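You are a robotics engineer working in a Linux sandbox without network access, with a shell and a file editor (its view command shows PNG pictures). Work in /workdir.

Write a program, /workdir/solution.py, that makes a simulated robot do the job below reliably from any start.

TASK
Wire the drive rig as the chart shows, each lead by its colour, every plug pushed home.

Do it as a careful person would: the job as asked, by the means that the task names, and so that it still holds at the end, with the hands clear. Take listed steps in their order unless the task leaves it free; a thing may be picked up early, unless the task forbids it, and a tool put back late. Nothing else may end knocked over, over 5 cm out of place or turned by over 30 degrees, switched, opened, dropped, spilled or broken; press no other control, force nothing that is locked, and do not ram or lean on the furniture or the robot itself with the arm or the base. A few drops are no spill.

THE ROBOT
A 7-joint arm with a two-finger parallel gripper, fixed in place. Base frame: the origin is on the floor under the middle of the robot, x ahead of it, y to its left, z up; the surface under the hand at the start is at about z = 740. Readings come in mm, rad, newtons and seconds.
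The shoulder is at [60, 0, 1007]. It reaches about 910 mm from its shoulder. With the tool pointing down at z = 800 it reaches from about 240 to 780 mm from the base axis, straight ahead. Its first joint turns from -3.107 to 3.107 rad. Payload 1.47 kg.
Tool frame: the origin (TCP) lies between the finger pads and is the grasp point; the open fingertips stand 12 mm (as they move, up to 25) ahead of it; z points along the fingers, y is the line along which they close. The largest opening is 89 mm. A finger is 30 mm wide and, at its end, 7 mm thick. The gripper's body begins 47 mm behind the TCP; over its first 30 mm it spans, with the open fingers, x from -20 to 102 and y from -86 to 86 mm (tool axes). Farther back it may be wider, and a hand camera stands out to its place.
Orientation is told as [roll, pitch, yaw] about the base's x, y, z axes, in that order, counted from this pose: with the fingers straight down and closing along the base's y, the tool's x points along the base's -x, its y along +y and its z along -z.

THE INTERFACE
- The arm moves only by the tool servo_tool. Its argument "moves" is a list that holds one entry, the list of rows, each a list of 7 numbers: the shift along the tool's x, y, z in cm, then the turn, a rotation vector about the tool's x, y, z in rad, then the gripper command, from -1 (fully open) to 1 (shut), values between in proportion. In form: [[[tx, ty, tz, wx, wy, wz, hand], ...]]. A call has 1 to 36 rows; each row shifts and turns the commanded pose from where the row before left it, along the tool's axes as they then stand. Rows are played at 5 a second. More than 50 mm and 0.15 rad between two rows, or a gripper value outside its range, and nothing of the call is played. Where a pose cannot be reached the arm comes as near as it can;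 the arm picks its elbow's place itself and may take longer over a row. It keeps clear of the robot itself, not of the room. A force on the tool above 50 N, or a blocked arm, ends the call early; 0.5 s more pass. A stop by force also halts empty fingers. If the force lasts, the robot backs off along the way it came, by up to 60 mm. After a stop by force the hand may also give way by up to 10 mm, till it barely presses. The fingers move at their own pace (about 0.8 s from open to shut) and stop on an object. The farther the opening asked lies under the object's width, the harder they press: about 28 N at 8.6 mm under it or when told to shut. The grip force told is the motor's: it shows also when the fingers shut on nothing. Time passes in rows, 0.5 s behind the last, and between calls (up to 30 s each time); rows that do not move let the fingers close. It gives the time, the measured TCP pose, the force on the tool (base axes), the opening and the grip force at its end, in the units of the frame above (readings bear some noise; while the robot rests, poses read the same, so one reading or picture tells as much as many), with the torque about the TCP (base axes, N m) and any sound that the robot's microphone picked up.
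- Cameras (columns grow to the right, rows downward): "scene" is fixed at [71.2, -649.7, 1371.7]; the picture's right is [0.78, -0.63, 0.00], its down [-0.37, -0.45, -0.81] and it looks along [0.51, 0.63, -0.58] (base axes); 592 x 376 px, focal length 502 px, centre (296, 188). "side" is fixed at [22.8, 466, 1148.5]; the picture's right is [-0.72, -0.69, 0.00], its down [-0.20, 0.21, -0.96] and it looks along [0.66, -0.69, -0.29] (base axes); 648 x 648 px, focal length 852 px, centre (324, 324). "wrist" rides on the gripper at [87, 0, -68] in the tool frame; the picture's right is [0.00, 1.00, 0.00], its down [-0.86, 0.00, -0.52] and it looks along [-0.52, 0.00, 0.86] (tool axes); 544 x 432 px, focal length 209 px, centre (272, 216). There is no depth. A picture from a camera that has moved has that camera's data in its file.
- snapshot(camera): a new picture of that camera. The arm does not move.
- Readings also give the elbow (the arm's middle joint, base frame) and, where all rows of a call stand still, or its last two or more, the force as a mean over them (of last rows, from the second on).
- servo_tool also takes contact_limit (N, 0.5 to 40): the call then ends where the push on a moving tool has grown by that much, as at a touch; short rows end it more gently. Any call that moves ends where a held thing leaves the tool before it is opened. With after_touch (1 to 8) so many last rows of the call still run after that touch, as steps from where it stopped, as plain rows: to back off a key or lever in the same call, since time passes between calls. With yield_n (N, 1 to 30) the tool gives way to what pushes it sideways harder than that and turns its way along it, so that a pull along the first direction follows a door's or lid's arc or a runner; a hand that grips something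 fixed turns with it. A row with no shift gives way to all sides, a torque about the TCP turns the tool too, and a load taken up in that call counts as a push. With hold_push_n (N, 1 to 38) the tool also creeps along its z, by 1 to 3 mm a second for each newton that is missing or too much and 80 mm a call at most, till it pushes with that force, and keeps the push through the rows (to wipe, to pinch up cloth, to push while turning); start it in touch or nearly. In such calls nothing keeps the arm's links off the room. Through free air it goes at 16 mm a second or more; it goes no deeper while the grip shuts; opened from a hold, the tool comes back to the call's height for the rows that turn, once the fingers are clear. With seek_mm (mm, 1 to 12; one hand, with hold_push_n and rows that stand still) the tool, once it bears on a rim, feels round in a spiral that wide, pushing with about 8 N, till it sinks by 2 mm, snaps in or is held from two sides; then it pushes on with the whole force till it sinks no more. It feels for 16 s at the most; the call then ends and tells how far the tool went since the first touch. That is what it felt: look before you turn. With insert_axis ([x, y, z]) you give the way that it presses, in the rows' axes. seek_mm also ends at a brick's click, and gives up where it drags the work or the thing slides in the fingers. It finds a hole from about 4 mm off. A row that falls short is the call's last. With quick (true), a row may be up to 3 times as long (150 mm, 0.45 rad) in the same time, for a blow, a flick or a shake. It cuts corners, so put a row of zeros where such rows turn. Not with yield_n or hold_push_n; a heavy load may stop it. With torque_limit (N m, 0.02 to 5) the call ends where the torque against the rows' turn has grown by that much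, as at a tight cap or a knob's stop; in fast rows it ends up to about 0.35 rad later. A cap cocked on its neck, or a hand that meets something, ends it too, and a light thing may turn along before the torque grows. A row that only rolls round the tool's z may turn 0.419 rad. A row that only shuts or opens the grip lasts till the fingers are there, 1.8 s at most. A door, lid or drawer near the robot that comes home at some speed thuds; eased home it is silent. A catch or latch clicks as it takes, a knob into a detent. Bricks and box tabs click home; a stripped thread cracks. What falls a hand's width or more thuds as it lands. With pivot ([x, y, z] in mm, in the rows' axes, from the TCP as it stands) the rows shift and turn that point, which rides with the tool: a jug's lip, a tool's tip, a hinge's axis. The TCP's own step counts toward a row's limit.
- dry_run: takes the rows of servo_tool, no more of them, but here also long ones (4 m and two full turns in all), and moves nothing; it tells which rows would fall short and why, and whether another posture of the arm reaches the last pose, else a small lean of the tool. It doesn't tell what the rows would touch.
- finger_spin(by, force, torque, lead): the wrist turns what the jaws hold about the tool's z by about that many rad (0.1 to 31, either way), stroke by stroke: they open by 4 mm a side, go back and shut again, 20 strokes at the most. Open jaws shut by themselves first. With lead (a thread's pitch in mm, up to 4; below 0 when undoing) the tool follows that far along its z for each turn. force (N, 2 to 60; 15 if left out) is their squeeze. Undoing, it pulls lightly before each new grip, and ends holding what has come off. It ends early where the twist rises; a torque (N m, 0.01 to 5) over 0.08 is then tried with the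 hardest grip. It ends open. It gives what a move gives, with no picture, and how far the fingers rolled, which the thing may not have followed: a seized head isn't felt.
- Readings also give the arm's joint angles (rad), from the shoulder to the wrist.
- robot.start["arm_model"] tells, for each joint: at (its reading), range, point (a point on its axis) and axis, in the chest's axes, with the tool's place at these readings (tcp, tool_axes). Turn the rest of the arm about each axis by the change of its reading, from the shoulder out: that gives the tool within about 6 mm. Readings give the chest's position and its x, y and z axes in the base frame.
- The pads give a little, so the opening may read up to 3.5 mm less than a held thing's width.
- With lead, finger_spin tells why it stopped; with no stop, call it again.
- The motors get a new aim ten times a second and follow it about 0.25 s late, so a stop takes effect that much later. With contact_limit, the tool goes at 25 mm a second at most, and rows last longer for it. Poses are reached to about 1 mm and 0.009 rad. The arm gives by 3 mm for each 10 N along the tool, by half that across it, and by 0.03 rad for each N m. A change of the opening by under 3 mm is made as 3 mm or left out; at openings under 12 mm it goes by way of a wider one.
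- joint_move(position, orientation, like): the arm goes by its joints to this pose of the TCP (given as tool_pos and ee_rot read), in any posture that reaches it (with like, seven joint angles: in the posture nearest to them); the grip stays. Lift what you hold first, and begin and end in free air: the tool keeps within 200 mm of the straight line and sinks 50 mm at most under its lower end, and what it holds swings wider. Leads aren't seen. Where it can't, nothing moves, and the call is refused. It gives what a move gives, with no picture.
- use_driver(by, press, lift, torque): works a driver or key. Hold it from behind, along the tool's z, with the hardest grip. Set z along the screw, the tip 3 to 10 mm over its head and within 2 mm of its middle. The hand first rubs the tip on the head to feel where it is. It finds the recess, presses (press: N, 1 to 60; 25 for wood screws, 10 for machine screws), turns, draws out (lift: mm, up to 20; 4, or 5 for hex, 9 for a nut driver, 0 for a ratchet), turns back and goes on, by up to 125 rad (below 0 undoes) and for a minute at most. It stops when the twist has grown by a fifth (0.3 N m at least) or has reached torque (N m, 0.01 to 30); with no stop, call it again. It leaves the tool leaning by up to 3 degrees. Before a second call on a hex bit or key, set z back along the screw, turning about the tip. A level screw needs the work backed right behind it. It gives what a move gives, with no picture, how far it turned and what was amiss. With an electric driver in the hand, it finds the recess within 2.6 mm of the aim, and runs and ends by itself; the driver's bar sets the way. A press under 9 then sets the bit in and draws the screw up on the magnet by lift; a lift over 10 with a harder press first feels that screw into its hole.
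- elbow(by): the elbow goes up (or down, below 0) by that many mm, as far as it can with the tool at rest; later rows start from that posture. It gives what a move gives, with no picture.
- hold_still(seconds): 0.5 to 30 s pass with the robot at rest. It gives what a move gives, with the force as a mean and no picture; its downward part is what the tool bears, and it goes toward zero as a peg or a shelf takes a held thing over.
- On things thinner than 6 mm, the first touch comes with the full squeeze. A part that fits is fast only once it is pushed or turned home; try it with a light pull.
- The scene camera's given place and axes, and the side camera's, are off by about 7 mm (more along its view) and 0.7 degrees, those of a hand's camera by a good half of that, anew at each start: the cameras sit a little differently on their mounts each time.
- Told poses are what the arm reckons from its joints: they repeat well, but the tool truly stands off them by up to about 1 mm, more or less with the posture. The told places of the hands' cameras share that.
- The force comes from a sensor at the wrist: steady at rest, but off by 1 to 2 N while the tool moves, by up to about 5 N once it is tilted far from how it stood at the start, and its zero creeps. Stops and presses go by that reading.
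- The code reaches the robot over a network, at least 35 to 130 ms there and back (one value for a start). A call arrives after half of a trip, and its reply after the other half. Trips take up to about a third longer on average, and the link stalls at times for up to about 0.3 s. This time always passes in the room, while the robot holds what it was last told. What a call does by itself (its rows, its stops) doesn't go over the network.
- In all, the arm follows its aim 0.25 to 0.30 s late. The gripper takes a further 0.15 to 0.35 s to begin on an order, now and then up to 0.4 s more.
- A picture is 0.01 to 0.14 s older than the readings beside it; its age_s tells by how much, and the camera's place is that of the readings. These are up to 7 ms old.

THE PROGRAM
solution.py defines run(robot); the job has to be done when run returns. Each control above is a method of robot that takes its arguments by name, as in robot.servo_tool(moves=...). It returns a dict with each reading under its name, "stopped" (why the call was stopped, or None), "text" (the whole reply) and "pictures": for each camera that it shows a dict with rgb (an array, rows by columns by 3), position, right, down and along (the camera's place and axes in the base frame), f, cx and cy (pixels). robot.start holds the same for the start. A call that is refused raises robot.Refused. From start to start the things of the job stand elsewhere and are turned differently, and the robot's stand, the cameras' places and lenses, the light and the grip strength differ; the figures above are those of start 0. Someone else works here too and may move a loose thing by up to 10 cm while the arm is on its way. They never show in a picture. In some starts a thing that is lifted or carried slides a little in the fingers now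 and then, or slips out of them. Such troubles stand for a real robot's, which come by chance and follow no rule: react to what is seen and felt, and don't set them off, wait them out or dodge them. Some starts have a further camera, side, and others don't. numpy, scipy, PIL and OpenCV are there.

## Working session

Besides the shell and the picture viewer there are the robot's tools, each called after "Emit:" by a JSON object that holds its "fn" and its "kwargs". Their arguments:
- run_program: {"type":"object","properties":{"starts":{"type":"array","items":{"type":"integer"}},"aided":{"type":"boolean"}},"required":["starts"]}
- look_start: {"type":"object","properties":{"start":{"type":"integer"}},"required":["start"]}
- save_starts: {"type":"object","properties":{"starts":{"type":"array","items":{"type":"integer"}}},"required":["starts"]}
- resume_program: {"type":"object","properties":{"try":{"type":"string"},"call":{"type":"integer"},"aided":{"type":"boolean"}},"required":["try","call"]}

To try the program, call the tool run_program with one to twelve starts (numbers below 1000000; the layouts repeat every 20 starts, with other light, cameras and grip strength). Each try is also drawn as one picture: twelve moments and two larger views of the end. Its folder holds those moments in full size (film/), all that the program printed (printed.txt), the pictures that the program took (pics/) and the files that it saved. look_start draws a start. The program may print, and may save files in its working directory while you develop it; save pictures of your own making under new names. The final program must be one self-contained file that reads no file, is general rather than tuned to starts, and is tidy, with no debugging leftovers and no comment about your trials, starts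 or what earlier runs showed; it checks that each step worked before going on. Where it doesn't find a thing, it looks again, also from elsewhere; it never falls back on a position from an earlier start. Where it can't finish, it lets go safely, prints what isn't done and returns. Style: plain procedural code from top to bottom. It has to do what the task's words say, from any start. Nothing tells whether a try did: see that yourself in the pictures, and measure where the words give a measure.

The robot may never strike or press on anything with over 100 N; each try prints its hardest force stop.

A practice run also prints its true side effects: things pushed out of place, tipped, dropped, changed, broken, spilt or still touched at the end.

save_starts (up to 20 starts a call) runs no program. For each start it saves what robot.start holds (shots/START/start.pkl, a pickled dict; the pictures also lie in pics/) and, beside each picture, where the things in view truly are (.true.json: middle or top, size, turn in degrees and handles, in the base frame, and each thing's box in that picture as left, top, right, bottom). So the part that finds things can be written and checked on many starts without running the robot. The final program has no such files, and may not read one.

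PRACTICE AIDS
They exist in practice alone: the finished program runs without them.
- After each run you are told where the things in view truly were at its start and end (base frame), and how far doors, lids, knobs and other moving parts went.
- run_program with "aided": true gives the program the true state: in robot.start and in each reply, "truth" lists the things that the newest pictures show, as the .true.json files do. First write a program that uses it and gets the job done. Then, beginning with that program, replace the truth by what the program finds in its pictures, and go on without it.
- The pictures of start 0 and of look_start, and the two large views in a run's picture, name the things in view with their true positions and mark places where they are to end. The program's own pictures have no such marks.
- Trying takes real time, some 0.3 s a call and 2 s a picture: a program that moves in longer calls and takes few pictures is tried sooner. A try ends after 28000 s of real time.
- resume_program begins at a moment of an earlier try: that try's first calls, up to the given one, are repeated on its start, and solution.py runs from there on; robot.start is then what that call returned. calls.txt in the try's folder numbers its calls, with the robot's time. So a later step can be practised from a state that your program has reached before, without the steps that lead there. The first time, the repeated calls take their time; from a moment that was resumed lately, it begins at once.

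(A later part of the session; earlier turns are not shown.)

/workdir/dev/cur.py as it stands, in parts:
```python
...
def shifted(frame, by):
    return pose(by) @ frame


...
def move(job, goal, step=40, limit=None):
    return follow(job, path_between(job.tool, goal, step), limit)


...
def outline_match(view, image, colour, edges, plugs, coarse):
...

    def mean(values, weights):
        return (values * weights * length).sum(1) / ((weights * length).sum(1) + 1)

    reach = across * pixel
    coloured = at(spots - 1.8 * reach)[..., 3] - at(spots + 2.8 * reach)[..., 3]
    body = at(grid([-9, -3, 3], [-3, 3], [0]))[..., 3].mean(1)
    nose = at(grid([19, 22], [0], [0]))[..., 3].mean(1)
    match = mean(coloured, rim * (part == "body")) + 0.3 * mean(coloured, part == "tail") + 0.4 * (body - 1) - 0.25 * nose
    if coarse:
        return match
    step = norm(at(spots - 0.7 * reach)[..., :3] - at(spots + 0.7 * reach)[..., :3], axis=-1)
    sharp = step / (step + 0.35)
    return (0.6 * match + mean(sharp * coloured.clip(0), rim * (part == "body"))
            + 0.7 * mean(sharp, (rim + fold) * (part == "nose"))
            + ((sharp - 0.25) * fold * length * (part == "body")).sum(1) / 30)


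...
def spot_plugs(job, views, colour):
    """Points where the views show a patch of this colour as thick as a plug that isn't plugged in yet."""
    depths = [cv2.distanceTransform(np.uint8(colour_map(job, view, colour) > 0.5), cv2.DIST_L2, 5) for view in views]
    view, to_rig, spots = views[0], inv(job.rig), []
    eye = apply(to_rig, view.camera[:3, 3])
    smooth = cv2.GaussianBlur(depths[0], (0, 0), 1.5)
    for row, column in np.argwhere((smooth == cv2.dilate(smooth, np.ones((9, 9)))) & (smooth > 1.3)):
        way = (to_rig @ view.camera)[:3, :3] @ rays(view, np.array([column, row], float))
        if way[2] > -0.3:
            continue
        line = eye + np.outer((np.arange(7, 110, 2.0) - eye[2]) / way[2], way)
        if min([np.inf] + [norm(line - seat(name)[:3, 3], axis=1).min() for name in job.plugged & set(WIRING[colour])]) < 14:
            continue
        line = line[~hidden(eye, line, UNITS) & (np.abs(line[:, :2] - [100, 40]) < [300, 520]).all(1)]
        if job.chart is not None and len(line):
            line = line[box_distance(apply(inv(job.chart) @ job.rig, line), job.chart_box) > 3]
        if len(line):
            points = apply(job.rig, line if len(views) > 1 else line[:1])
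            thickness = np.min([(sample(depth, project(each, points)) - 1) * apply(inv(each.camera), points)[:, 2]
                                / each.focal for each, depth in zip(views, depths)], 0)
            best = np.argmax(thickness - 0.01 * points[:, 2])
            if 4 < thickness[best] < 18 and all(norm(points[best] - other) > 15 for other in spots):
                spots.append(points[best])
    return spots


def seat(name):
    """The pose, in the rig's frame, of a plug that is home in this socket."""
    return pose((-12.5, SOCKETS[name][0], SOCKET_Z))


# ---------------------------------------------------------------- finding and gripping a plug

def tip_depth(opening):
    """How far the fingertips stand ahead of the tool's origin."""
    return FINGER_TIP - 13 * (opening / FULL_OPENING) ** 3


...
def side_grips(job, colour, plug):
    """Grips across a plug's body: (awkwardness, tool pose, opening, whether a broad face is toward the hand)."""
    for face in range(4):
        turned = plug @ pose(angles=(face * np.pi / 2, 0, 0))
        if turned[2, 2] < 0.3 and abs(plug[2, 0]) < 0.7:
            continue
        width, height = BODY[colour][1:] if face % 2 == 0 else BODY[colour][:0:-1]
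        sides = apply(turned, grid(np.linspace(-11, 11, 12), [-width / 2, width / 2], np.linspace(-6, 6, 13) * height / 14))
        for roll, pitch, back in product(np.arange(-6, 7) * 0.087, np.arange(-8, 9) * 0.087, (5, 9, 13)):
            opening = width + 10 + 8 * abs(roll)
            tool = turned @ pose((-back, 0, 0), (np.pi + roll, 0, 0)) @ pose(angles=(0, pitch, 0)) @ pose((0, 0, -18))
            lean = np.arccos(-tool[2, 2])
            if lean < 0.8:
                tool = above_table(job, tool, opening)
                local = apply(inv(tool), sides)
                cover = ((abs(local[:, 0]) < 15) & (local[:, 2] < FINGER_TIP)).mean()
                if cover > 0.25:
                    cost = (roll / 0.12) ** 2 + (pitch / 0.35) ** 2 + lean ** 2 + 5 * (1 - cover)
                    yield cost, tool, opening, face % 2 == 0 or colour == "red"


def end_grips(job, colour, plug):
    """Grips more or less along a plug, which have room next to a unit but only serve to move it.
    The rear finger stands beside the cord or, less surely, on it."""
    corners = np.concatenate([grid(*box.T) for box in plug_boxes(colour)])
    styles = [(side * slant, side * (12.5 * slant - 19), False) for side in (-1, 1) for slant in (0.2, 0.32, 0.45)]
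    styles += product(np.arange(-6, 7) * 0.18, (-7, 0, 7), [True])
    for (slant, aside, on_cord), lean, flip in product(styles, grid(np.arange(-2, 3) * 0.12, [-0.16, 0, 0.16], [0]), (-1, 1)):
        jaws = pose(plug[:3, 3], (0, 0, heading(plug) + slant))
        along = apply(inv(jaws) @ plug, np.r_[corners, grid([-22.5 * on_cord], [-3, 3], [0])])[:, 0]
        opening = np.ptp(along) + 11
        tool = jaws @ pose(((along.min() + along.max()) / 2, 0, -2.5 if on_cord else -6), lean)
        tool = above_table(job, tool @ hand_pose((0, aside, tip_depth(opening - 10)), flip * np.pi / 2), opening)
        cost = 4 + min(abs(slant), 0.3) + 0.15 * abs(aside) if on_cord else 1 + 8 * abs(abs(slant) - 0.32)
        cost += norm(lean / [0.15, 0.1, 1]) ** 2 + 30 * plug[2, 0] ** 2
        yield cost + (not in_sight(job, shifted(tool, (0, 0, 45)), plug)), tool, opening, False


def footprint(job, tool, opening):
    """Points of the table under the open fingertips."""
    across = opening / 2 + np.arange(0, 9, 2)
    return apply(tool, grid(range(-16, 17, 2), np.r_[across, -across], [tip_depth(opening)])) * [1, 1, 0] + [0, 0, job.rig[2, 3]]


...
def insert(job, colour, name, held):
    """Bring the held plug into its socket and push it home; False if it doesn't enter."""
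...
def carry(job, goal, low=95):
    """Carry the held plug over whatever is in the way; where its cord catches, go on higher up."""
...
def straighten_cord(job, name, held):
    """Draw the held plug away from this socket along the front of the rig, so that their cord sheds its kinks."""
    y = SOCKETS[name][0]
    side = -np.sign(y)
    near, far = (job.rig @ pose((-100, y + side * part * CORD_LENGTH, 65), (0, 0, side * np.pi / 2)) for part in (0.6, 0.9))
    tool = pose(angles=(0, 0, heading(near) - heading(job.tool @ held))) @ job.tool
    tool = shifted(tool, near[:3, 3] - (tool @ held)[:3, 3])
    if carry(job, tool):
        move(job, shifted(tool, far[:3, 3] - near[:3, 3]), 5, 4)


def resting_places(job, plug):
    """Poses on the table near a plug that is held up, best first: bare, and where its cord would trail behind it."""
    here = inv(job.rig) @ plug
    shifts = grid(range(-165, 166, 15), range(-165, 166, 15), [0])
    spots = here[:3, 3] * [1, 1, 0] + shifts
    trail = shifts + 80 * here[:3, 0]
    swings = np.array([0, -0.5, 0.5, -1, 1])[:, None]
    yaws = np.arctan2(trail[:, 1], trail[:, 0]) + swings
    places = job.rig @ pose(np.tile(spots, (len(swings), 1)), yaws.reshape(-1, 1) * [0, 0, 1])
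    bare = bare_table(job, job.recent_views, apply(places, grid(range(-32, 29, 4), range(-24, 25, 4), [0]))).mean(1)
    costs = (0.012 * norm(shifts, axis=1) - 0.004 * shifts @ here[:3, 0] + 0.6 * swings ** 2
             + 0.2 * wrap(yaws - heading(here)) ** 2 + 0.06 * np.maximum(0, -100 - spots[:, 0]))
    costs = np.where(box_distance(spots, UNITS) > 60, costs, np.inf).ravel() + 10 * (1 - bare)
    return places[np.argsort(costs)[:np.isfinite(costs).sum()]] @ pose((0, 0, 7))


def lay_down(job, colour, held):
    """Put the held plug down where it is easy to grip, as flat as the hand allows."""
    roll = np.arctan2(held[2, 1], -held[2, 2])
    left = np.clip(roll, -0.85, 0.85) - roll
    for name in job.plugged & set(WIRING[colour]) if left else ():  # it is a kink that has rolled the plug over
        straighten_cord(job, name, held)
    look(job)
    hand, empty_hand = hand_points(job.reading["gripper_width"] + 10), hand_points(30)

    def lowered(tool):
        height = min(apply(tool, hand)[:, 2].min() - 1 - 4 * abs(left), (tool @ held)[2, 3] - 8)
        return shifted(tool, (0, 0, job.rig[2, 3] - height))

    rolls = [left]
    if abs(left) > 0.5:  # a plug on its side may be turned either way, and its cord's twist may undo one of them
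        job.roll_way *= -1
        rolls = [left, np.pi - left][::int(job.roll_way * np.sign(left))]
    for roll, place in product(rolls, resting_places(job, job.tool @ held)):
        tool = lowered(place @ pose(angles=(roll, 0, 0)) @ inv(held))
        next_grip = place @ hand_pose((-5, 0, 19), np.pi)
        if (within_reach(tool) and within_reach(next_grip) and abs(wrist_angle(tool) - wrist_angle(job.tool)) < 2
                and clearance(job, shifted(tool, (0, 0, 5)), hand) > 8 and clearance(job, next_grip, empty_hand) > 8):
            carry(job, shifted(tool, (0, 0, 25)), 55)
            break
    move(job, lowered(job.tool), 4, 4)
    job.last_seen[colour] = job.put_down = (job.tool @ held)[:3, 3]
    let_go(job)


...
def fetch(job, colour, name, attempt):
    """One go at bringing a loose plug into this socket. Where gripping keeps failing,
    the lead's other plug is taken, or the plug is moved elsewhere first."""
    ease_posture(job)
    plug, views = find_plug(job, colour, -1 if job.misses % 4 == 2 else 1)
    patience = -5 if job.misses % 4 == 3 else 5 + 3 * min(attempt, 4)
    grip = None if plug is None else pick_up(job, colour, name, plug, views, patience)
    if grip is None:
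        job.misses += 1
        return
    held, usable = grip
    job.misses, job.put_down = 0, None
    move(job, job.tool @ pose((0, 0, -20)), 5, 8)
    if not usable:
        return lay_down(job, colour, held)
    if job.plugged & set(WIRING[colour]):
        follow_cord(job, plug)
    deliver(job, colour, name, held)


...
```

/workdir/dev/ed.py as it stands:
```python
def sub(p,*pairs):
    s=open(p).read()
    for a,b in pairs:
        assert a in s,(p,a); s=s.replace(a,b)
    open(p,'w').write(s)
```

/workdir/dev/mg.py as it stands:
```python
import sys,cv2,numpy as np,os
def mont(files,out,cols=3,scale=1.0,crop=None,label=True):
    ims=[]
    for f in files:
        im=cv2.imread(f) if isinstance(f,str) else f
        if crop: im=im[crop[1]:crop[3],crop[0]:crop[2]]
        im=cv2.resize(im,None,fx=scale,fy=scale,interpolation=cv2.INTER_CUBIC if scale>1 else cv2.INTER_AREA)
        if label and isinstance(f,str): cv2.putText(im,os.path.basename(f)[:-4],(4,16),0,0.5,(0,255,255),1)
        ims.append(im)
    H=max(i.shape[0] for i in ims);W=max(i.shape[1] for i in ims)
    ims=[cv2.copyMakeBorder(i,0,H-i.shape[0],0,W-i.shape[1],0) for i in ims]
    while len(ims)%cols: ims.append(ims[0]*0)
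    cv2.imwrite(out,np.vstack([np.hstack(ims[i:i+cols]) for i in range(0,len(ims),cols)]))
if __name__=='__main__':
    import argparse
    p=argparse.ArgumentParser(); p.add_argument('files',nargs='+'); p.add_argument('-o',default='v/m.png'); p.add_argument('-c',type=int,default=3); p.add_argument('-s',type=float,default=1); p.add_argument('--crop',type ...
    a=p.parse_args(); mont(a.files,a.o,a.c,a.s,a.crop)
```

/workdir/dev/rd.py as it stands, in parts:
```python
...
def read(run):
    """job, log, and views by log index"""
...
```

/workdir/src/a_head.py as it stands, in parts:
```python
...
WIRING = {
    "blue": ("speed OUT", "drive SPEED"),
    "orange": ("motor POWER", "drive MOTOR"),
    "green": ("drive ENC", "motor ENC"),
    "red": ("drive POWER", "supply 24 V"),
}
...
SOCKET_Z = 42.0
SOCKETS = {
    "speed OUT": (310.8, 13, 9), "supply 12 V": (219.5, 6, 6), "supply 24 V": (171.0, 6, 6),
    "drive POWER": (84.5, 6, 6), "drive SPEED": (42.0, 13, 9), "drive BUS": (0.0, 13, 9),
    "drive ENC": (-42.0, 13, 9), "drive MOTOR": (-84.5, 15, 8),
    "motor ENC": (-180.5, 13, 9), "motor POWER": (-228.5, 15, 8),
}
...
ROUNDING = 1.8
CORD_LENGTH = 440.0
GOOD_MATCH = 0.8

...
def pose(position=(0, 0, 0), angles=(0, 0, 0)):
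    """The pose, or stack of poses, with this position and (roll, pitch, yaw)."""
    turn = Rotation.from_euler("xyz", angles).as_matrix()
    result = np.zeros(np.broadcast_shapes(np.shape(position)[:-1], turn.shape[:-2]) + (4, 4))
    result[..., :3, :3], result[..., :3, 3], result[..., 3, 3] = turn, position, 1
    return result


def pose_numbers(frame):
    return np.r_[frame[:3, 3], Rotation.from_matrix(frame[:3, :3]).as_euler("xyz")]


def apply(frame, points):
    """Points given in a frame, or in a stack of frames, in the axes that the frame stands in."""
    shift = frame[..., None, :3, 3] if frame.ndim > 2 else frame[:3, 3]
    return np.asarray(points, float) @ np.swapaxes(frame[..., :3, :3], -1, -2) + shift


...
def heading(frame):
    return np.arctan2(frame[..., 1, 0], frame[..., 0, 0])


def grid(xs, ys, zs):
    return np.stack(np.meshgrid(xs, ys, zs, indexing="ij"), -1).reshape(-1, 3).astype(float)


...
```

```bash
cd /workdir && cat > /tmp/e.py <<'E'
import sys; sys.path.insert(0,'dev')
from ed import sub
sub('src/g_job.py',
('''    y = SOCKETS[name][0]
    side = -np.sign(y)
    near, far = (job.rig @ pose((-100, y + side * part * CORD_LENGTH, 65), (0, 0, side * np.pi / 2)) for part in (0.6, 0.9))
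    tool = pose(angles=(0, 0, heading(near) - heading(job.tool @ held))) @ job.tool
    tool = shifted(tool, near[:3, 3] - (tool @ held)[:3, 3])
    if carry(job, tool):
        move(job, shifted(tool, far[:3, 3] - near[:3, 3]), 5, 4)
''','''    y = SOCKETS[name][0]
    plug = job.rig @ pose((-100, y - np.sign(y) * (CORD_REACH - 110), 65), (0, 0, -np.sign(y) * np.pi / 2))
    tool = pose(angles=(0, 0, heading(plug) - heading(job.tool @ held))) @ job.tool
    tool = shifted(tool, plug[:3, 3] - (tool @ held)[:3, 3])
    if carry(job, tool):
        move(job, shifted(tool, 130 * plug[:3, 0]), 5, 3)
'''),
('''def resting_places(job, plug):
    """Poses on the table near a plug that is held up, best first: bare, and where its cord would trail behind it."""''',
'''def resting_places(job, colour, plug):
    """Poses on the table near a plug that is held up, best first: bare, and where its cord would trail slackly."""'''),
('''    return places[np.argsort(costs)''','''    for name in plugged_ends(job, colour):
        span = norm(apply(inv(job.rig) @ places, [TAIL])[:, 0] - apply(seat(name), TAIL), axis=1)
        costs[span + 80 * np.tile(spots[:, 0] > 0, len(swings)) > CORD_REACH] = np.inf  # longer over the rig
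    return places[np.argsort(costs)'''),
('for name in job.plugged & set(WIRING[colour]) if left else ():  # it is a kink that has rolled the plug over\n        straighten_cord(job, name, held)',
 'if left and plugged_ends(job, colour):  # a kink in the cord would roll the plug back\n        straighten_cord(job, min(plugged_ends(job, colour)), held)'),
('resting_places(job, job.tool @ held)','resting_places(job, colour, job.tool @ held)'),
('    if job.plugged & set(WIRING[colour]):\n        follow_cord','    if plugged_ends(job, colour):\n        follow_cord'))
sub('src/a_head.py',('CORD_LENGTH = 440.0\n','TAIL = (-25.0, 0.0, 0.0)\nCORD_REACH = 375.0  # from tail to tail, with a little slack\n'))
sub('src/e_plug.py',
('''        if min([np.inf] + [norm(line - seat(name)[:3, 3], axis=1).min() for name in job.plugged & set(WIRING[colour])]) < 14:
''','''        if any(norm(line - seat(name)[:3, 3], axis=1).min() < 14 for name in plugged_ends(job, colour)):
'''),
('''    return pose((-12.5, SOCKETS[name][0], SOCKET_Z))
''','''    return pose((-12.5, SOCKETS[name][0], SOCKET_Z))


def plugged_ends(job, colour):
    return job.plugged & set(WIRING[colour])
'''),
('''    match = mean(coloured, rim * (part == "body")) + 0.3 * mean(coloured, part == "tail") + 0.4 * (body - 1) - 0.25 * nose
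''','''    match = (mean(coloured, rim * (part == "body")) + 0.3 * mean(coloured, part == "tail")
             + 0.4 * (body - 1) - 0.25 * nose)
'''))
sub('src/f_grasp.py',
('''        sides = apply(turned, grid(np.linspace(-11, 11, 12), [-width / 2, width / 2], np.linspace(-6, 6, 13) * height / 14))
''','''        sides = apply(turned, grid(range(-11, 12, 2), [-width / 2, width / 2], np.arange(-6, 7) * height / 14))
'''),
('''    for (slant, aside, on_cord), lean, flip in product(styles, grid(np.arange(-2, 3) * 0.12, [-0.16, 0, 0.16], [0]), (-1, 1)):
''','''    leans = grid(np.arange(-2, 3) * 0.12, [-0.16, 0, 0.16], [0])
    for (slant, aside, on_cord), lean, flip in product(styles, leans, (-1, 1)):
'''),
('''    return apply(tool, grid(range(-16, 17, 2), np.r_[across, -across], [tip_depth(opening)])) * [1, 1, 0] + [0, 0, job.rig[2, 3]]
''','''    tips = apply(tool, grid(range(-16, 17, 2), np.r_[across, -across], [tip_depth(opening)]))
    return tips * [1, 1, 0] + [0, 0, job.rig[2, 3]]
'''))
E
python3 /tmp/e.py; sh dev/mk.sh; awk 'length>120' dev/cur.py; python3 - <<'E'
import sys; sys.path.insert(0,'/workdir/dev')
import os; os.chdir('/workdir')
from rd import *
job,L,V=read('021_start15'); job.plugged={'speed OUT'}; job.recent_views=[V[70]]
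P=resting_places(job,'blue',job.rig@pose((-100,-87,66),(0,0,-np.pi/2))); print(len(P)); print([pose_numbers(inv(job.rig)@p)[[0,1,5]].round(1).tolist() for p in P[:6]])
E
```

```text
Traceback (most recent call last):
  File "<stdin>", line 4, in <module>
  File "/workdir/dev/rd.py", line 15, in read
    p=dict(r['pictures']['wrist']); p['rgb']=cv2.imread(files[k])[...,::-1]; v=make_view(job,p); v.file=files[k]; v.truth=r.get('truth'); v.n=i; v.width=job.reading['gripper_width']; V[i]=v; k+=1
                                                        ~~~~~^^^
IndexError: list index out of range
```

```bash
cd /workdir && python3 - <<'E'
import sys; sys.path.insert(0,'/workdir/dev')
from rd import *
job,L,V=read('014_start15'); job.plugged={'speed OUT'}; job.recent_views=[V[134],V[141]]
P=resting_places(job,'blue',job.rig@pose((-100,-84,66),(0,0,-np.pi/2))); print(len(P)); print([pose_numbers(inv(job.rig)@p)[[0,1,5]].round(1).tolist() for p in P[:6]])
job.plugged={'drive ENC'}
P=resting_places(job,'green',job.rig@pose((146,-198,30),(0,0,1.2))); print(len(P)); print([pose_numbers(inv(job.rig)@p)[[0,1,5]].round(1).tolist() for p in P[:6]])
E
```

```text
633
[[-100.0, -24.0, -1.6], [-85.0, -24.0, -0.9], [-85.0, -24.0, -1.4], [-100.0, -24.0, -2.1], [-100.0, -24.0, -1.1], [-100.0, -9.0, -1.6]]
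460
[[176.0, -183.0, 1.0], [176.0, -198.0, 0.9], [176.0, -168.0, 1.1], [176.0, -153.0, 1.1], [176.0, -213.0, 0.8], [191.0, -183.0, 0.9]]
```

Emit:
{"fn": "run_program", "kwargs": {"starts": [39,59,35,49,31,32,33,34,37,38,42,45], "aided": true}}

```text
start 39: the program ran to its end; ended at 810 s after 344 calls; force stops 0; side effects: none; picture: runs/022_start39/film.png
truly, at the start (base frame, mm): blue rig lead middle [449.0, -77.0, 743.0]; blue plug middle [403.0, -194.0, 747.0], turned 170.0 degrees; blue plug middle [450.0, -202.0, 747.0], turned 169.0 degrees; red rig lead middle [645.0, -48.0, 743.0]; red plug middle [648.0, -175.0, 747.0], turned -155.0 degrees; red plug middle [691.0, -155.0, 747.0], turned -155.0 degrees; green rig lead middle [672.0, -366.0, 743.0]; green plug middle [628.0, -248.0, 747.0], turned 9.0 degrees; green plug middle [675.0, -240.0, 747.0], turned 9.0 degrees; orange rig lead middle [407.0, -444.0, 743.0]; orange plug middle [414.0, -319.0, 747.0], turned -14.0 degrees; orange plug middle [461.0, -330.0, 747.0], turned -14.0 degrees
truly, at the end (base frame, mm): blue rig lead middle [427.0, -53.0, 766.0]; blue plug middle [498.0, -183.0, 783.0], turned 89.0 degrees; blue plug middle [498.0, 85.0, 782.0], turned -90.0 degrees; red rig lead middle [387.0, -62.0, 772.0]; red plug middle [496.0, -141.0, 783.0], turned -91.0 degrees; red plug middle [496.0, -54.0, 781.0], turned 55.0 degrees; green rig lead middle [435.0, -381.0, 777.0]; green plug middle [498.0, -267.0, 782.0], turned -90.0 degrees; green plug middle [498.0, -406.0, 782.0], turned -90.0 degrees; orange rig lead middle [382.0, -387.0, 759.0]; orange plug middle [497.0, -309.0, 782.0], turned -91.0 degrees; orange plug middle [498.0, -454.0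, 782.0], turned -90.0 degrees
All four leads are plugged in.
cpu 174 calls 345 pics 81

start 59: the program ran to its end; ended at 1138 s after 490 calls; force stops 0; side effects: none; picture: runs/022_start59/film.png
truly, at the start (base frame, mm): blue rig lead middle [449.0, -77.0, 743.0]; blue plug middle [403.0, -194.0, 747.0], turned 170.0 degrees; blue plug middle [450.0, -202.0, 747.0], turned 169.0 degrees; red rig lead middle [645.0, -48.0, 743.0]; red plug middle [648.0, -175.0, 747.0], turned -155.0 degrees; red plug middle [691.0, -155.0, 747.0], turned -155.0 degrees; green rig lead middle [672.0, -366.0, 743.0]; green plug middle [628.0, -248.0, 747.0], turned 9.0 degrees; green plug middle [675.0, -240.0, 747.0], turned 9.0 degrees; orange rig lead middle [407.0, -444.0, 743.0]; orange plug middle [414.0, -319.0, 747.0], turned -14.0 degrees; orange plug middle [461.0, -330.0, 747.0], turned -14.0 degrees
truly, at the end (base frame, mm): blue rig lead middle [433.0, -30.0, 766.0]; blue plug middle [498.0, -183.0, 782.0], turned -92.0 degrees; blue plug middle [498.0, 85.0, 782.0], turned -89.0 degrees; red rig lead middle [385.0, -67.0, 773.0]; red plug middle [497.0, -141.0, 782.0], turned -89.0 degrees; red plug middle [496.0, -54.0, 783.0], turned -150.0 degrees; green rig lead middle [436.0, -381.0, 776.0]; green plug middle [498.0, -267.0, 782.0], turned -90.0 degrees; green plug middle [498.0, -406.0, 782.0], turned -90.0 degrees; orange rig lead middle [383.0, -390.0, 759.0]; orange plug middle [498.0, -309.0, 782.0], turned -90.0 degrees; orange plug middle [498.0, -454.0, 782.0], turned -91.0 degrees
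All four leads are plugged in.
cpu 251 calls 491 pics 114

start 35: the program ran to its end; ended at 817 s after 353 calls; force stops 0; side effects: none; picture: runs/022_start35/film.png
truly, at the start (base frame, mm): blue rig lead middle [371.0, 135.0, 743.0]; blue plug middle [354.0, 11.0, 747.0], turned -177.0 degrees; blue plug middle [402.0, 14.0, 747.0], turned -177.0 degrees; red rig lead middle [584.0, 142.0, 743.0]; red plug middle [558.0, 21.0, 747.0], turned 179.0 degrees; red plug middle [606.0, 20.0, 747.0], turned 179.0 degrees; green rig lead middle [601.0, -194.0, 743.0]; green plug middle [562.0, -75.0, 747.0], turned 8.0 degrees; green plug middle [609.0, -69.0, 747.0], turned 7.0 degrees; orange rig lead middle [370.0, -226.0, 743.0]; orange plug middle [375.0, -101.0, 747.0], turned -13.0 degrees; orange plug middle [421.0, -112.0, 747.0], turned -13.0 degrees
truly, at the end (base frame, mm): blue rig lead middle [392.0, 172.0, 762.0]; blue plug middle [448.0, 17.0, 782.0], turned -91.0 degrees; blue plug middle [448.0, 285.0, 782.0], turned -90.0 degrees; red rig lead middle [362.0, 161.0, 774.0]; red plug middle [447.0, 59.0, 782.0], turned -91.0 degrees; red plug middle [445.0, 145.0, 783.0], turned -89.0 degrees; green rig lead middle [377.0, -182.0, 776.0]; green plug middle [448.0, -67.0, 782.0], turned -91.0 degrees; green plug middle [448.0, -206.0, 782.0], turned -91.0 degrees; orange rig lead middle [338.0, -200.0, 775.0]; orange plug middle [448.0, -109.0, 782.0], turned 90.0 degrees; orange plug middle [448.0, -254.0, 782.0], turned -90.0 degrees
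All four leads are plugged in.
cpu 197 calls 354 pics 87

start 49: the program ran to its end; ended at 682 s after 276 calls; force stops 1, the hardest at 50 N; side effects: none; picture: runs/022_start49/film.png
truly, at the start (base frame, mm): blue rig lead middle [283.0, 219.0, 743.0]; blue plug middle [239.0, 101.0, 747.0], turned 170.0 degrees; blue plug middle [286.0, 93.0, 747.0], turned 170.0 degrees; red rig lead middle [528.0, 199.0, 743.0]; red plug middle [500.0, 78.0, 747.0], turned 178.0 degrees; red plug middle [548.0, 77.0, 747.0], turned 178.0 degrees; green rig lead middle [596.0, -172.0, 743.0]; green plug middle [509.0, -82.0, 747.0], turned 33.0 degrees; green plug middle [550.0, -56.0, 747.0], turned 33.0 degrees; orange rig lead middle [231.0, -144.0, 743.0]; orange plug middle [263.0, -23.0, 747.0], turned -26.0 degrees; orange plug middle [306.0, -44.0, 747.0], turned -26.0 degrees; wiring chart middle [732.0, 81.0, 873.0], turned -94.0 degrees
truly, at the end (base frame, mm): blue rig lead middle [288.0, 171.0, 766.0]; blue plug middle [347.0, 18.0, 783.0], turned -92.0 degrees; blue plug middle [348.0, 285.0, 782.0], turned -90.0 degrees; red rig lead middle [314.0, 163.0, 765.0]; red plug middle [346.0, 60.0, 782.0], turned -94.0 degrees; red plug middle [345.0, 146.0, 781.0], turned -91.0 degrees; green rig lead middle [257.0, -185.0, 776.0]; green plug middle [348.0, -67.0, 782.0], turned -90.0 degrees; green plug middle [348.0, -206.0, 783.0], turned -90.0 degrees; orange rig lead middle [251.0, -212.0, 757.0]; orange plug middle [348.0, -109.0, 782.0], turned -90.0 degrees; orange plug middle [348.0, -254.0, 782.0], turned -90.0 degrees
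All four leads are plugged in.
cpu 135 calls 277 pics 70

start 31: the program ran to its end; ended at 772 s after 340 calls; force stops 0; side effects: none; picture: runs/022_start31/film.png
truly, at the start (base frame, mm): blue rig lead middle [300.0, 21.0, 743.0]; blue plug middle [221.0, -77.0, 747.0], turned 152.0 degrees; blue plug middle [264.0, -99.0, 747.0], turned 152.0 degrees; red rig lead middle [492.0, 56.0, 743.0]; red plug middle [486.0, -68.0, 747.0], turned -171.0 degrees; red plug middle [534.0, -61.0, 747.0], turned -171.0 degrees; green rig lead middle [515.0, -277.0, 743.0]; green plug middle [501.0, -149.0, 747.0], turned -17.0 degrees; green plug middle [547.0, -163.0, 747.0], turned -17.0 degrees; orange rig lead middle [214.0, -347.0, 743.0]; orange plug middle [232.0, -223.0, 747.0], turned -19.0 degrees; orange plug middle [277.0, -238.0, 747.0], turned -19.0 degrees; wiring chart middle [710.0, -66.0, 873.0], turned -84.0 degrees
truly, at the end (base frame, mm): blue rig lead middle [286.0, 14.0, 766.0]; blue plug middle [348.0, -133.0, 782.0], turned 90.0 degrees; blue plug middle [348.0, 135.0, 782.0], turned -89.0 degrees; red rig lead middle [322.0, 19.0, 770.0]; red plug middle [345.0, -91.0, 782.0], turned -91.0 degrees; red plug middle [347.0, -4.0, 782.0], turned -89.0 degrees; green rig lead middle [241.0, -321.0, 762.0]; green plug middle [348.0, -217.0, 782.0], turned -89.0 degrees; green plug middle [348.0, -356.0, 782.0], turned -90.0 degrees; orange rig lead middle [233.0, -339.0, 758.0]; orange plug middle [348.0, -259.0, 782.0], turned -89.0 degrees; orange plug middle [348.0, -404.0, 782.0], turned -91.0 degrees
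All four leads are plugged in.
cpu 159 calls 341 pics 81

start 32: the program ran to its end; ended at 799 s after 328 calls; force stops 0; side effects: none; picture: runs/022_start32/film.png
truly, at the start (base frame, mm): blue rig lead middle [331.0, 131.0, 743.0]; blue plug middle [323.0, 6.0, 747.0], turned -173.0 degrees; blue plug middle [371.0, 12.0, 747.0], turned -173.0 degrees; red rig lead middle [610.0, 139.0, 743.0]; red plug middle [555.0, 27.0, 747.0], turned 165.0 degrees; red plug middle [601.0, 15.0, 747.0], turned 165.0 degrees; green rig lead middle [592.0, -246.0, 743.0]; green plug middle [521.0, -142.0, 747.0], turned 23.0 degrees; green plug middle [565.0, -123.0, 747.0], turned 23.0 degrees; orange rig lead middle [308.0, -242.0, 743.0]; orange plug middle [288.0, -118.0, 747.0], turned -2.0 degrees; orange plug middle [336.0, -120.0, 747.0], turned -2.0 degrees
truly, at the end (base frame, mm): blue rig lead middle [339.0, 68.0, 767.0]; blue plug middle [398.0, -83.0, 783.0], turned -90.0 degrees; blue plug middle [399.0, 185.0, 782.0], turned -90.0 degrees; red rig lead middle [373.0, 70.0, 770.0]; red plug middle [396.0, -40.0, 782.0], turned -93.0 degrees; red plug middle [397.0, 46.0, 782.0], turned -90.0 degrees; green rig lead middle [316.0, -281.0, 780.0]; green plug middle [398.0, -167.0, 782.0], turned -90.0 degrees; green plug middle [398.0, -306.0, 782.0], turned -91.0 degrees; orange rig lead middle [329.0, -306.0, 761.0]; orange plug middle [398.0, -209.0, 782.0], turned -90.0 degrees; orange plug middle [398.0, -354.0, 782.0], turned -90.0 degrees
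All four leads are plugged in.
cpu 180 calls 329 pics 83

start 33: the program ran to its end; ended at 798 s after 340 calls; force stops 0; side effects: none; picture: runs/022_start33/film.png
truly, at the start (base frame, mm): blue rig lead middle [331.0, 112.0, 743.0]; blue plug middle [287.0, 11.0, 747.0], turned 146.0 degrees; blue plug middle [327.0, -16.0, 747.0], turned 146.0 degrees; red rig lead middle [469.0, 140.0, 743.0]; red plug middle [472.0, 16.0, 747.0], turned -167.0 degrees; red plug middle [518.0, 27.0, 747.0], turned -167.0 degrees; green rig lead middle [526.0, -344.0, 743.0]; green plug middle [488.0, -221.0, 747.0], turned -5.0 degrees; green plug middle [536.0, -226.0, 747.0], turned -5.0 degrees; orange rig lead middle [283.0, -285.0, 743.0]; orange plug middle [217.0, -178.0, 747.0], turned 20.0 degrees; orange plug middle [262.0, -161.0, 747.0], turned 20.0 degrees; wiring chart middle [713.0, -154.0, 873.0], turned -93.0 degrees
truly, at the end (base frame, mm): blue rig lead middle [289.0, 62.0, 766.0]; blue plug middle [348.0, -83.0, 782.0], turned -90.0 degrees; blue plug middle [348.0, 185.0, 782.0], turned -90.0 degrees; red rig lead middle [323.0, 69.0, 771.0]; red plug middle [347.0, -41.0, 782.0], turned -92.0 degrees; red plug middle [346.0, 46.0, 781.0], turned -89.0 degrees; green rig lead middle [235.0, -260.0, 758.0]; green plug middle [348.0, -167.0, 782.0], turned -90.0 degrees; green plug middle [348.0, -306.0, 781.0], turned -90.0 degrees; orange rig lead middle [300.0, -319.0, 762.0]; orange plug middle [348.0, -209.0, 782.0], turned -90.0 degrees; orange plug middle [348.0, -354.0, 782.0], turned -90.0 degrees; wiring chart middle [713.0, -154.0, 873.0], turned -93.0 degrees
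All four leads are plugged in.
cpu 166 calls 341 pics 79

start 34: the program ran to its end; ended at 812 s after 345 calls; force stops 0; side effects: none; picture: runs/022_start34/film.png
truly, at the start (base frame, mm): blue rig lead middle [292.0, -32.0, 743.0]; blue plug middle [277.0, -156.0, 747.0], turned -176.0 degrees; blue plug middle [325.0, -153.0, 747.0], turned -176.0 degrees; red rig lead middle [583.0, -7.0, 743.0]; red plug middle [550.0, -126.0, 747.0], turned 176.0 degrees; red plug middle [598.0, -130.0, 747.0], turned 176.0 degrees; green rig lead middle [642.0, -421.0, 743.0]; green plug middle [559.0, -326.0, 747.0], turned 30.0 degrees; green plug middle [601.0, -302.0, 747.0], turned 30.0 degrees; orange rig lead middle [361.0, -382.0, 743.0]; orange plug middle [307.0, -269.0, 747.0], turned 15.0 degrees; orange plug middle [354.0, -257.0, 747.0], turned 15.0 degrees
truly, at the end (base frame, mm): blue rig lead middle [305.0, 14.0, 771.0]; blue plug middle [398.0, -133.0, 782.0], turned 90.0 degrees; blue plug middle [399.0, 135.0, 782.0], turned -90.0 degrees; red rig lead middle [321.0, 16.0, 773.0]; red plug middle [397.0, -91.0, 782.0], turned -90.0 degrees; red plug middle [396.0, -4.0, 782.0], turned -92.0 degrees; green rig lead middle [284.0, -304.0, 759.0]; green plug middle [397.0, -217.0, 782.0], turned -90.0 degrees; green plug middle [398.0, -356.0, 782.0], turned -90.0 degrees; orange rig lead middle [351.0, -370.0, 764.0]; orange plug middle [398.0, -259.0, 782.0], turned -91.0 degrees; orange plug middle [398.0, -404.0, 782.0], turned -91.0 degrees
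All four leads are plugged in.
cpu 170 calls 346 pics 78

start 37: the program ran to its end; ended at 656 s after 278 calls; force stops 0; side effects: none; picture: runs/022_start37/film.png
truly, at the start (base frame, mm): blue rig lead middle [343.0, 167.0, 742.0]; blue plug middle [378.0, 47.0, 747.0], turned -153.0 degrees; blue plug middle [420.0, 69.0, 747.0], turned -153.0 degrees; red rig lead middle [634.0, 237.0, 743.0]; red plug middle [640.0, 113.0, 747.0], turned -166.0 degrees; red plug middle [686.0, 125.0, 747.0], turned -166.0 degrees; green rig lead middle [732.0, -146.0, 743.0]; green plug middle [650.0, -52.0, 747.0], turned 30.0 degrees; green plug middle [691.0, -28.0, 747.0], turned 30.0 degrees; orange rig lead middle [415.0, -189.0, 743.0]; orange plug middle [368.0, -73.0, 747.0], turned 11.0 degrees; orange plug middle [416.0, -64.0, 747.0], turned 11.0 degrees
truly, at the end (base frame, mm): blue rig lead middle [397.0, 151.0, 762.0]; blue plug middle [498.0, 17.0, 782.0], turned -90.0 degrees; blue plug middle [498.0, 285.0, 782.0], turned -90.0 degrees; red rig lead middle [473.0, 169.0, 771.0]; red plug middle [497.0, 59.0, 782.0], turned -91.0 degrees; red plug middle [496.0, 146.0, 783.0], turned -90.0 degrees; green rig lead middle [424.0, -179.0, 771.0]; green plug middle [498.0, -67.0, 782.0], turned -90.0 degrees; green plug middle [498.0, -206.0, 782.0], turned -90.0 degrees; orange rig lead middle [439.0, -220.0, 761.0]; orange plug middle [498.0, -109.0, 782.0], turned -90.0 degrees; orange plug middle [497.0, -253.0, 783.0], turned -93.0 degrees
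All four leads are plugged in.
cpu 129 calls 279 pics 67

start 38: the program ran to its end; ended at 700 s after 297 calls; force stops 0; side effects: none; picture: runs/022_start38/film.png
truly, at the start (base frame, mm): blue rig lead middle [307.0, -39.0, 743.0]; blue plug middle [345.0, -159.0, 747.0], turned -151.0 degrees; blue plug middle [387.0, -136.0, 747.0], turned -151.0 degrees; red rig lead middle [685.0, -40.0, 743.0]; red plug middle [616.0, -133.0, 747.0], turned 141.0 degrees; red plug middle [653.0, -163.0, 747.0], turned 141.0 degrees; green rig lead middle [619.0, -371.0, 743.0]; green plug middle [607.0, -243.0, 747.0], turned -18.0 degrees; green plug middle [653.0, -258.0, 747.0], turned -18.0 degrees; orange rig lead middle [333.0, -412.0, 743.0]; orange plug middle [333.0, -287.0, 747.0], turned -11.0 degrees; orange plug middle [381.0, -297.0, 747.0], turned -11.0 degrees
truly, at the end (base frame, mm): blue rig lead middle [347.0, -50.0, 762.0]; blue plug middle [448.0, -183.0, 782.0], turned -90.0 degrees; blue plug middle [448.0, 85.0, 782.0], turned -89.0 degrees; red rig lead middle [423.0, -31.0, 771.0]; red plug middle [446.0, -140.0, 782.0], turned -92.0 degrees; red plug middle [446.0, -53.0, 783.0], turned -92.0 degrees; green rig lead middle [340.0, -337.0, 786.0]; green plug middle [448.0, -267.0, 782.0], turned -90.0 degrees; green plug middle [448.0, -406.0, 782.0], turned 90.0 degrees; orange rig lead middle [334.0, -392.0, 761.0]; orange plug middle [448.0, -309.0, 782.0], turned -90.0 degrees; orange plug middle [448.0, -454.0, 782.0], turned -90.0 degrees
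All four leads are plugged in.
cpu 133 calls 298 pics 70

start 42: the program ran to its end; ended at 1524 s after 593 calls; force stops 0; side effects: rig green lead is still touched; picture: runs/022_start42/film.png
truly, at the start (base frame, mm): blue rig lead middle [315.0, 202.0, 743.0]; blue plug middle [282.0, 81.0, 747.0], turned 176.0 degrees; blue plug middle [330.0, 78.0, 747.0], turned 176.0 degrees; red rig lead middle [514.0, 158.0, 743.0]; red plug middle [460.0, 47.0, 747.0], turned 165.0 degrees; red plug middle [507.0, 35.0, 747.0], turned 165.0 degrees; green rig lead middle [557.0, -226.0, 743.0]; green plug middle [470.0, -136.0, 747.0], turned 33.0 degrees; green plug middle [510.0, -110.0, 747.0], turned 33.0 degrees; orange rig lead middle [247.0, -162.0, 743.0]; orange plug middle [242.0, -37.0, 747.0], turned -9.0 degrees; orange plug middle [290.0, -44.0, 747.0], turned -9.0 degrees; wiring chart middle [711.0, -103.0, 873.0], turned -88.0 degrees
truly, at the end (base frame, mm): blue rig lead middle [293.0, 173.0, 763.0]; blue plug middle [348.0, 17.0, 782.0], turned 90.0 degrees; blue plug middle [348.0, 285.0, 782.0], turned -89.0 degrees; red rig lead middle [267.0, 166.0, 772.0]; red plug middle [346.0, 60.0, 782.0], turned -92.0 degrees; red plug middle [347.0, 146.0, 782.0], turned -90.0 degrees; green rig lead middle [231.0, -138.0, 763.0]; green plug middle [348.0, -206.0, 782.0], turned 89.0 degrees; green plug middle [348.0, -67.0, 782.0], turned 90.0 degrees; orange rig lead middle [270.0, -211.0, 763.0]; orange plug middle [348.0, -109.0, 782.0], turned -89.0 degrees; orange plug middle [348.0, -254.0, 783.0], turned -90.0 degrees; wiring chart middle [711.0, -103.0, 873.0], turned -88.0 degrees
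All four leads are plugged in.
cpu 496 calls 594 pics 146

start 45: the program ran to its end; ended at 822 s after 354 calls; force stops 0; side effects: none; picture: runs/022_start45/film.png
truly, at the start (base frame, mm): blue rig lead middle [384.0, 42.0, 743.0]; blue plug middle [422.0, -77.0, 747.0], turned -151.0 degrees; blue plug middle [464.0, -54.0, 747.0], turned -151.0 degrees; red rig lead middle [639.0, 39.0, 743.0]; red plug middle [606.0, -81.0, 747.0], turned 175.0 degrees; red plug middle [653.0, -84.0, 747.0], turned 175.0 degrees; green rig lead middle [647.0, -337.0, 743.0]; green plug middle [618.0, -211.0, 747.0], turned -12.0 degrees; green plug middle [665.0, -221.0, 747.0], turned -12.0 degrees; orange rig lead middle [470.0, -351.0, 743.0]; orange plug middle [434.0, -231.0, 747.0], turned 5.0 degrees; orange plug middle [482.0, -226.0, 747.0], turned 5.0 degrees
truly, at the end (base frame, mm): blue rig lead middle [397.0, 1.0, 761.0]; blue plug middle [498.0, -133.0, 782.0], turned -90.0 degrees; blue plug middle [498.0, 135.0, 782.0], turned -90.0 degrees; red rig lead middle [474.0, 20.0, 770.0]; red plug middle [495.0, -91.0, 781.0], turned -91.0 degrees; red plug middle [496.0, -4.0, 782.0], turned -90.0 degrees; green rig lead middle [391.0, -318.0, 760.0]; green plug middle [498.0, -217.0, 782.0], turned -90.0 degrees; green plug middle [498.0, -356.0, 781.0], turned -90.0 degrees; orange rig lead middle [442.0, -374.0, 765.0]; orange plug middle [497.0, -259.0, 782.0], turned -89.0 degrees; orange plug middle [498.0, -404.0, 782.0], turned -92.0 degrees
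All four leads are plugged in.
cpu 197 calls 355 pics 85
```

View /workdir/runs/022_start42/film.png

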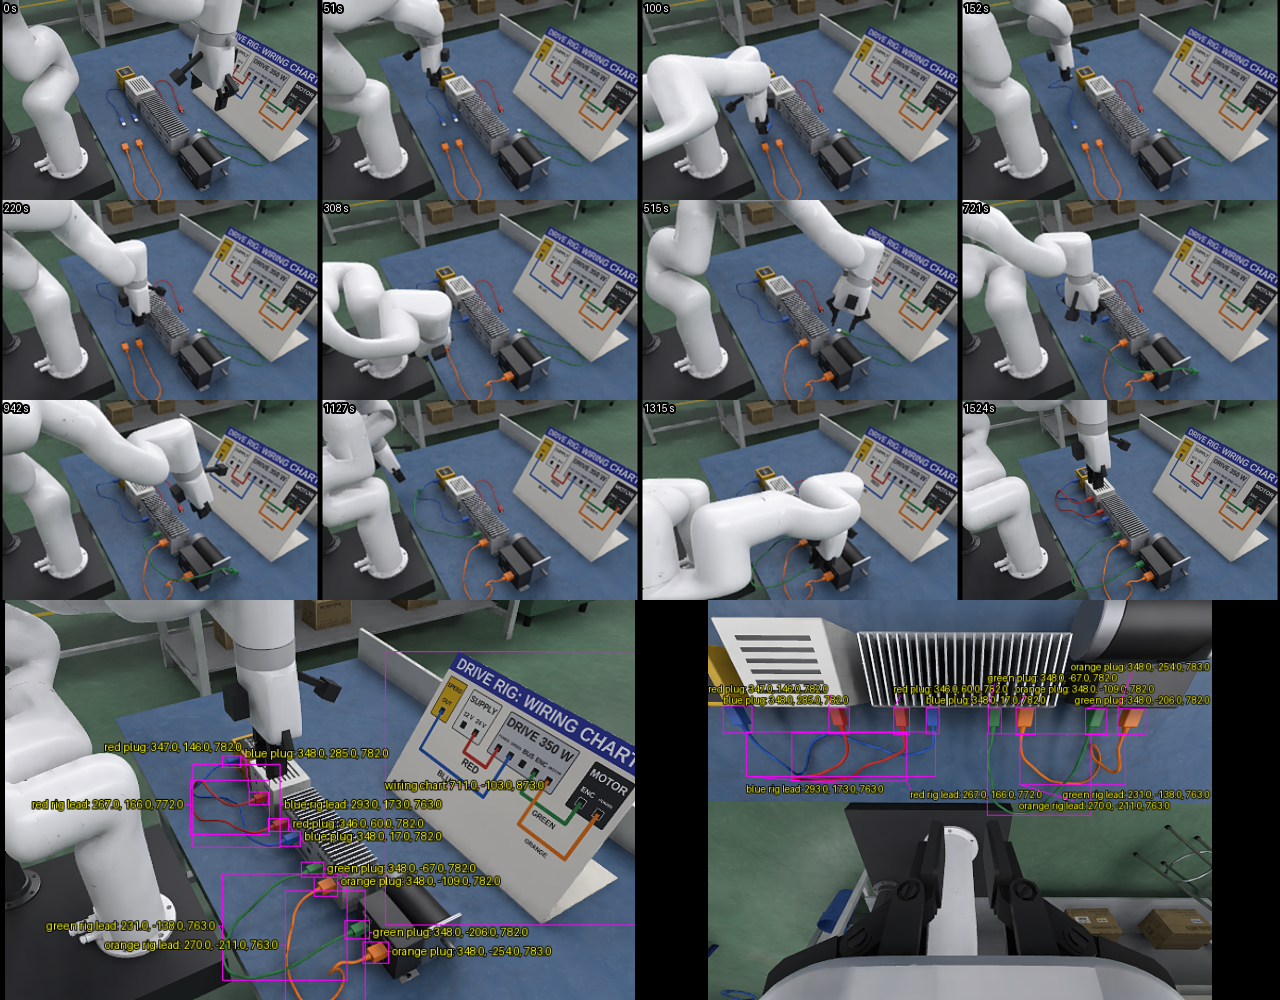

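```bash
cd /workdir; python3 dev/br.py 022_start42 022_start59
```

```text
== 022_start42 rig [359. -25.]
[35] t60 blue (1 fits) at [-29 104   7] rpy [  1   0 -94] m1.6 g7/52 g7/52 pick w40.9 laid[-96  49  57]
[67] t116 blue (1 fits) at [-73  44   9] rpy [   0    2 -113] m1.6 g0/25 g1/25 pick w14.9 held1.1 <snap> speed OUT:in gap0.1
[116] t188 blue (2 fits) at [-110  110    7] rpy [  0   0 -96] m1.5 g1/25 g0/25 pick w15.2 held1.2 <snap> drive SPEED:in gap1.3
[162] t244 orange (1 fits) at [-70 -21   7] rpy [-1  2 81] m1.6 g2/31 g2/31 pick w20.8 held1.3 seek <snap> motor POWER:in gap-0.8
[209] t308 orange (1 fits) at [-117  -13    7] rpy [ 1 -1 83] m1.7 g1/30 g1/30 pick w20.1 held1.5 seek <snap> drive MOTOR:in gap1.1
[255] t364 green (1 fits) at [ 111 -112    7] rpy [  0   0 124] m1.4 g12/51 g12/51 MISS[271] JM
[283] t451 green (1 fits) at [ 110 -115    7] rpy [  0   1 120] m1.4 g15/51 g15/51 MISS[299]
[309] t535 green (1 fits) at [151 -86   7] rpy [  0   0 121] m1.4 g1/25 g1/25 pick w15.2 held1.1 laid[-93  22  58]
[347] t605 green (1 fits) at [-92  17  10] rpy [ 91 -13  98] m1.4 g15/24 g15/24 pick w13.9 laid[-76  79  56]
[379] t660 green (1 fits) at [-96  18  10] rpy [ 46  -2 117] m1.4 g18/52 g18/52 pick w41.2 laid[-89  33  57]
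[410] t708 green (1 fits) at [-97  18  10] rpy [ 44  -1 117] m1.5 g18/52 g18/52 pick w41.6 laid[-90  34  57]
[441] t755 green (1 fits) at [-98  18  10] rpy [ 43  -2 118] m1.4 g18/52 g18/52 pick w41.6 laid[-91  33  58]
[471] t798 green (1 fits) at [-100   17   10] rpy [ 38  -1 118] m1.4 g18/52 g18/52 pick w41.6 laid[-118  -12   57]
[503] t850 green (1 fits) at [-102   -3   11] rpy [ 21   9 130] m1.6 g4/26 g4/26 pick w15.5 held1.2 seek drive ENC:in gap5.4 <snap> PRESS gap-0.9
[575] t949 green (1 fits) at [ 126 -267   19] rpy [-2 41 -5] m1.3 g24/40 g24/40 pick w15.2 laid[ 193 -194   57]
[609] t1051 green (1 fits) at [ 214 -205   12] rpy [-64  14 -29] m1.4 g11/24 g11/24 pick w13.9 laid[-127  298   53]
[645] t1129 green (1 fits) at [-91 309  17] rpy [-43  27  63] m1.3 g7/27 g4/26 pick w15.2 CARRYFAIL[664] CARRYFAIL[667] laid[-95 120 115]
[682] t1177 green (1 fits) at [-50 109  14] rpy [-54  18  42] m1.4 g12/26 g10/26 MISS[698] JM
[710] t1215 green (1 fits) at [-46 107  14] rpy [112  20  37] m1.4 g19/28 g16/28 pick w15.5 CARRYFAIL[729] CARRYFAIL[732] laid[-97 115  56]
[747] t1262 green (1 fits) at [-58 106  14] rpy [-50  16  42] m1.4 g13/26 g12/26 pick w15.2 held1.2 seek <snap> motor ENC:in gap-0.2
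[796] t1336 red (1 fits) at [101  72   7] rpy [   0    2 -103] m1.5 g8/48 g8/47 pick w36.3 laid[163  -3  58]
[828] t1387 red (1 fits) at [147  12   8] rpy [  -3    4 -109] m1.4 g1/25 g1/25 pick w14.9 held1.4 seek <snap> drive POWER:in gap1.3
[871] t1448 red (1 fits) at [140  40  10] rpy [  3  18 -61] m1.3 g1/25 g1/25 pick w15.2 held1.3 seek <snap> supply 24 V:in gap1.2 gap0.5 gap1.7 gap-0.1 gap1.3 gap-0.1 gap0.0 gap1.1 gap-0.2
end 1524.3
== 022_start59 rig [ 510. -226.]
[34] t63 blue (1 fits) at [-59  25   9] rpy [  -1    4 -101] m1.7 g5/26 g5/26 pick w16.0 held1.2 laid[-57 369  62]
[71] t127 blue (1 fits) at [-66 374   8] rpy [91  3  6] m1.6 g9/24 g9/24 pick w14.0 laid[-91 301  54]
[103] t169 blue (1 fits) at [-62 340   9] rpy [ 86   7 -21] m1.5 g12/24 g12/24 pick w14.0 laid[-62 420  55]
[135] t211 blue (1 fits) at [-42 375   9] rpy [-91   4   7] m1.6 g14/24 g15/24 pick w14.0 laid[-59 383  55]
[167] t250 blue (1 fits) at [-59 426   9] rpy [90  3 16] m1.6 g17/24 g17/24 pick w14.0 laid[-30 474  54]
[199] t291 blue (1 fits) at [ -8 422  10] rpy [89  3  4] m1.6 g18/51 g18/51 pick w40.0 laid[ 61 418  55]
[231] t342 blue (1 fits) at [ 35 432   9] rpy [90  4 13] m1.6 g17/24 g17/24 pick w14.0 laid[ 49 480  54]
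[263] t382 blue (1 fits) at [ 59 410   9] rpy [ 84   6 -15] m1.6 g18/52 g18/24 pick w14.0 laid[108 375  55] JM
[297] t443 blue (1 fits) at [101 384  22] rpy [16 44 54] m1.4 g3/26 g3/26 pick w14.8 held1.3 seek speed OUT:FAIL[322] held1.2 seek speed OUT:in gap2.1 <snap> PRESS gap1.2
[372] t570 blue (1 fits) at [-87 139  10] rpy [   2    7 -100] m1.7 g0/25 g0/25 pick w15.1 held1.4 seek <snap> drive SPEED:in gap1.1
[419] t630 orange (1 fits) at [ -49 -106    8] rpy [ 1  1 76] m1.8 g5/31 g4/31 pick w20.3 held1.6 seek <snap> motor POWER:in gap-0.1
[464] t697 orange (1 fits) at [-96 -96   8] rpy [-1  1 79] m1.8 g0/30 g1/30 pick w20.0 held1.7 seek <snap> drive MOTOR:in gap0.1
[511] t761 green (1 fits) at [118 -24   7] rpy [ -1   0 100] m1.6 g6/52 g6/52 pick w40.9 laid[148 -43  68]
[543] t815 green (1 fits) at [138 -31   7] rpy [-1  0 59] m1.6 g1/25 g1/25 pick w15.1 held1.4 <snap> drive ENC:in gap-0.2
[588] t883 green (1 fits) at [159 -12  10] rpy [ 1 13 68] m1.6 g0/25 g0/25 pick w15.1 held1.2 <snap> motor ENC:in gap0.4
[637] t958 red (1 fits) at [138  51   8] rpy [ -1   2 -65] m1.5 g1/25 g1/25 pick w15.1 held1.5 seek drive POWER:in gap3.7 <snap> PRESS gap0.4
[701] t1046 red (1 fits) at [166  63  10] rpy [ 60   2 -37] m1.7 g6/25 g5/25 pick w14.0 held1.4 seek <snap> supply 24 V:in gap1.2 gap1.1 gap1.1 gap-0.0 gap-0.0 gap0.8 gap0.3 gap0.0 gap1.3
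end 1138.2
```

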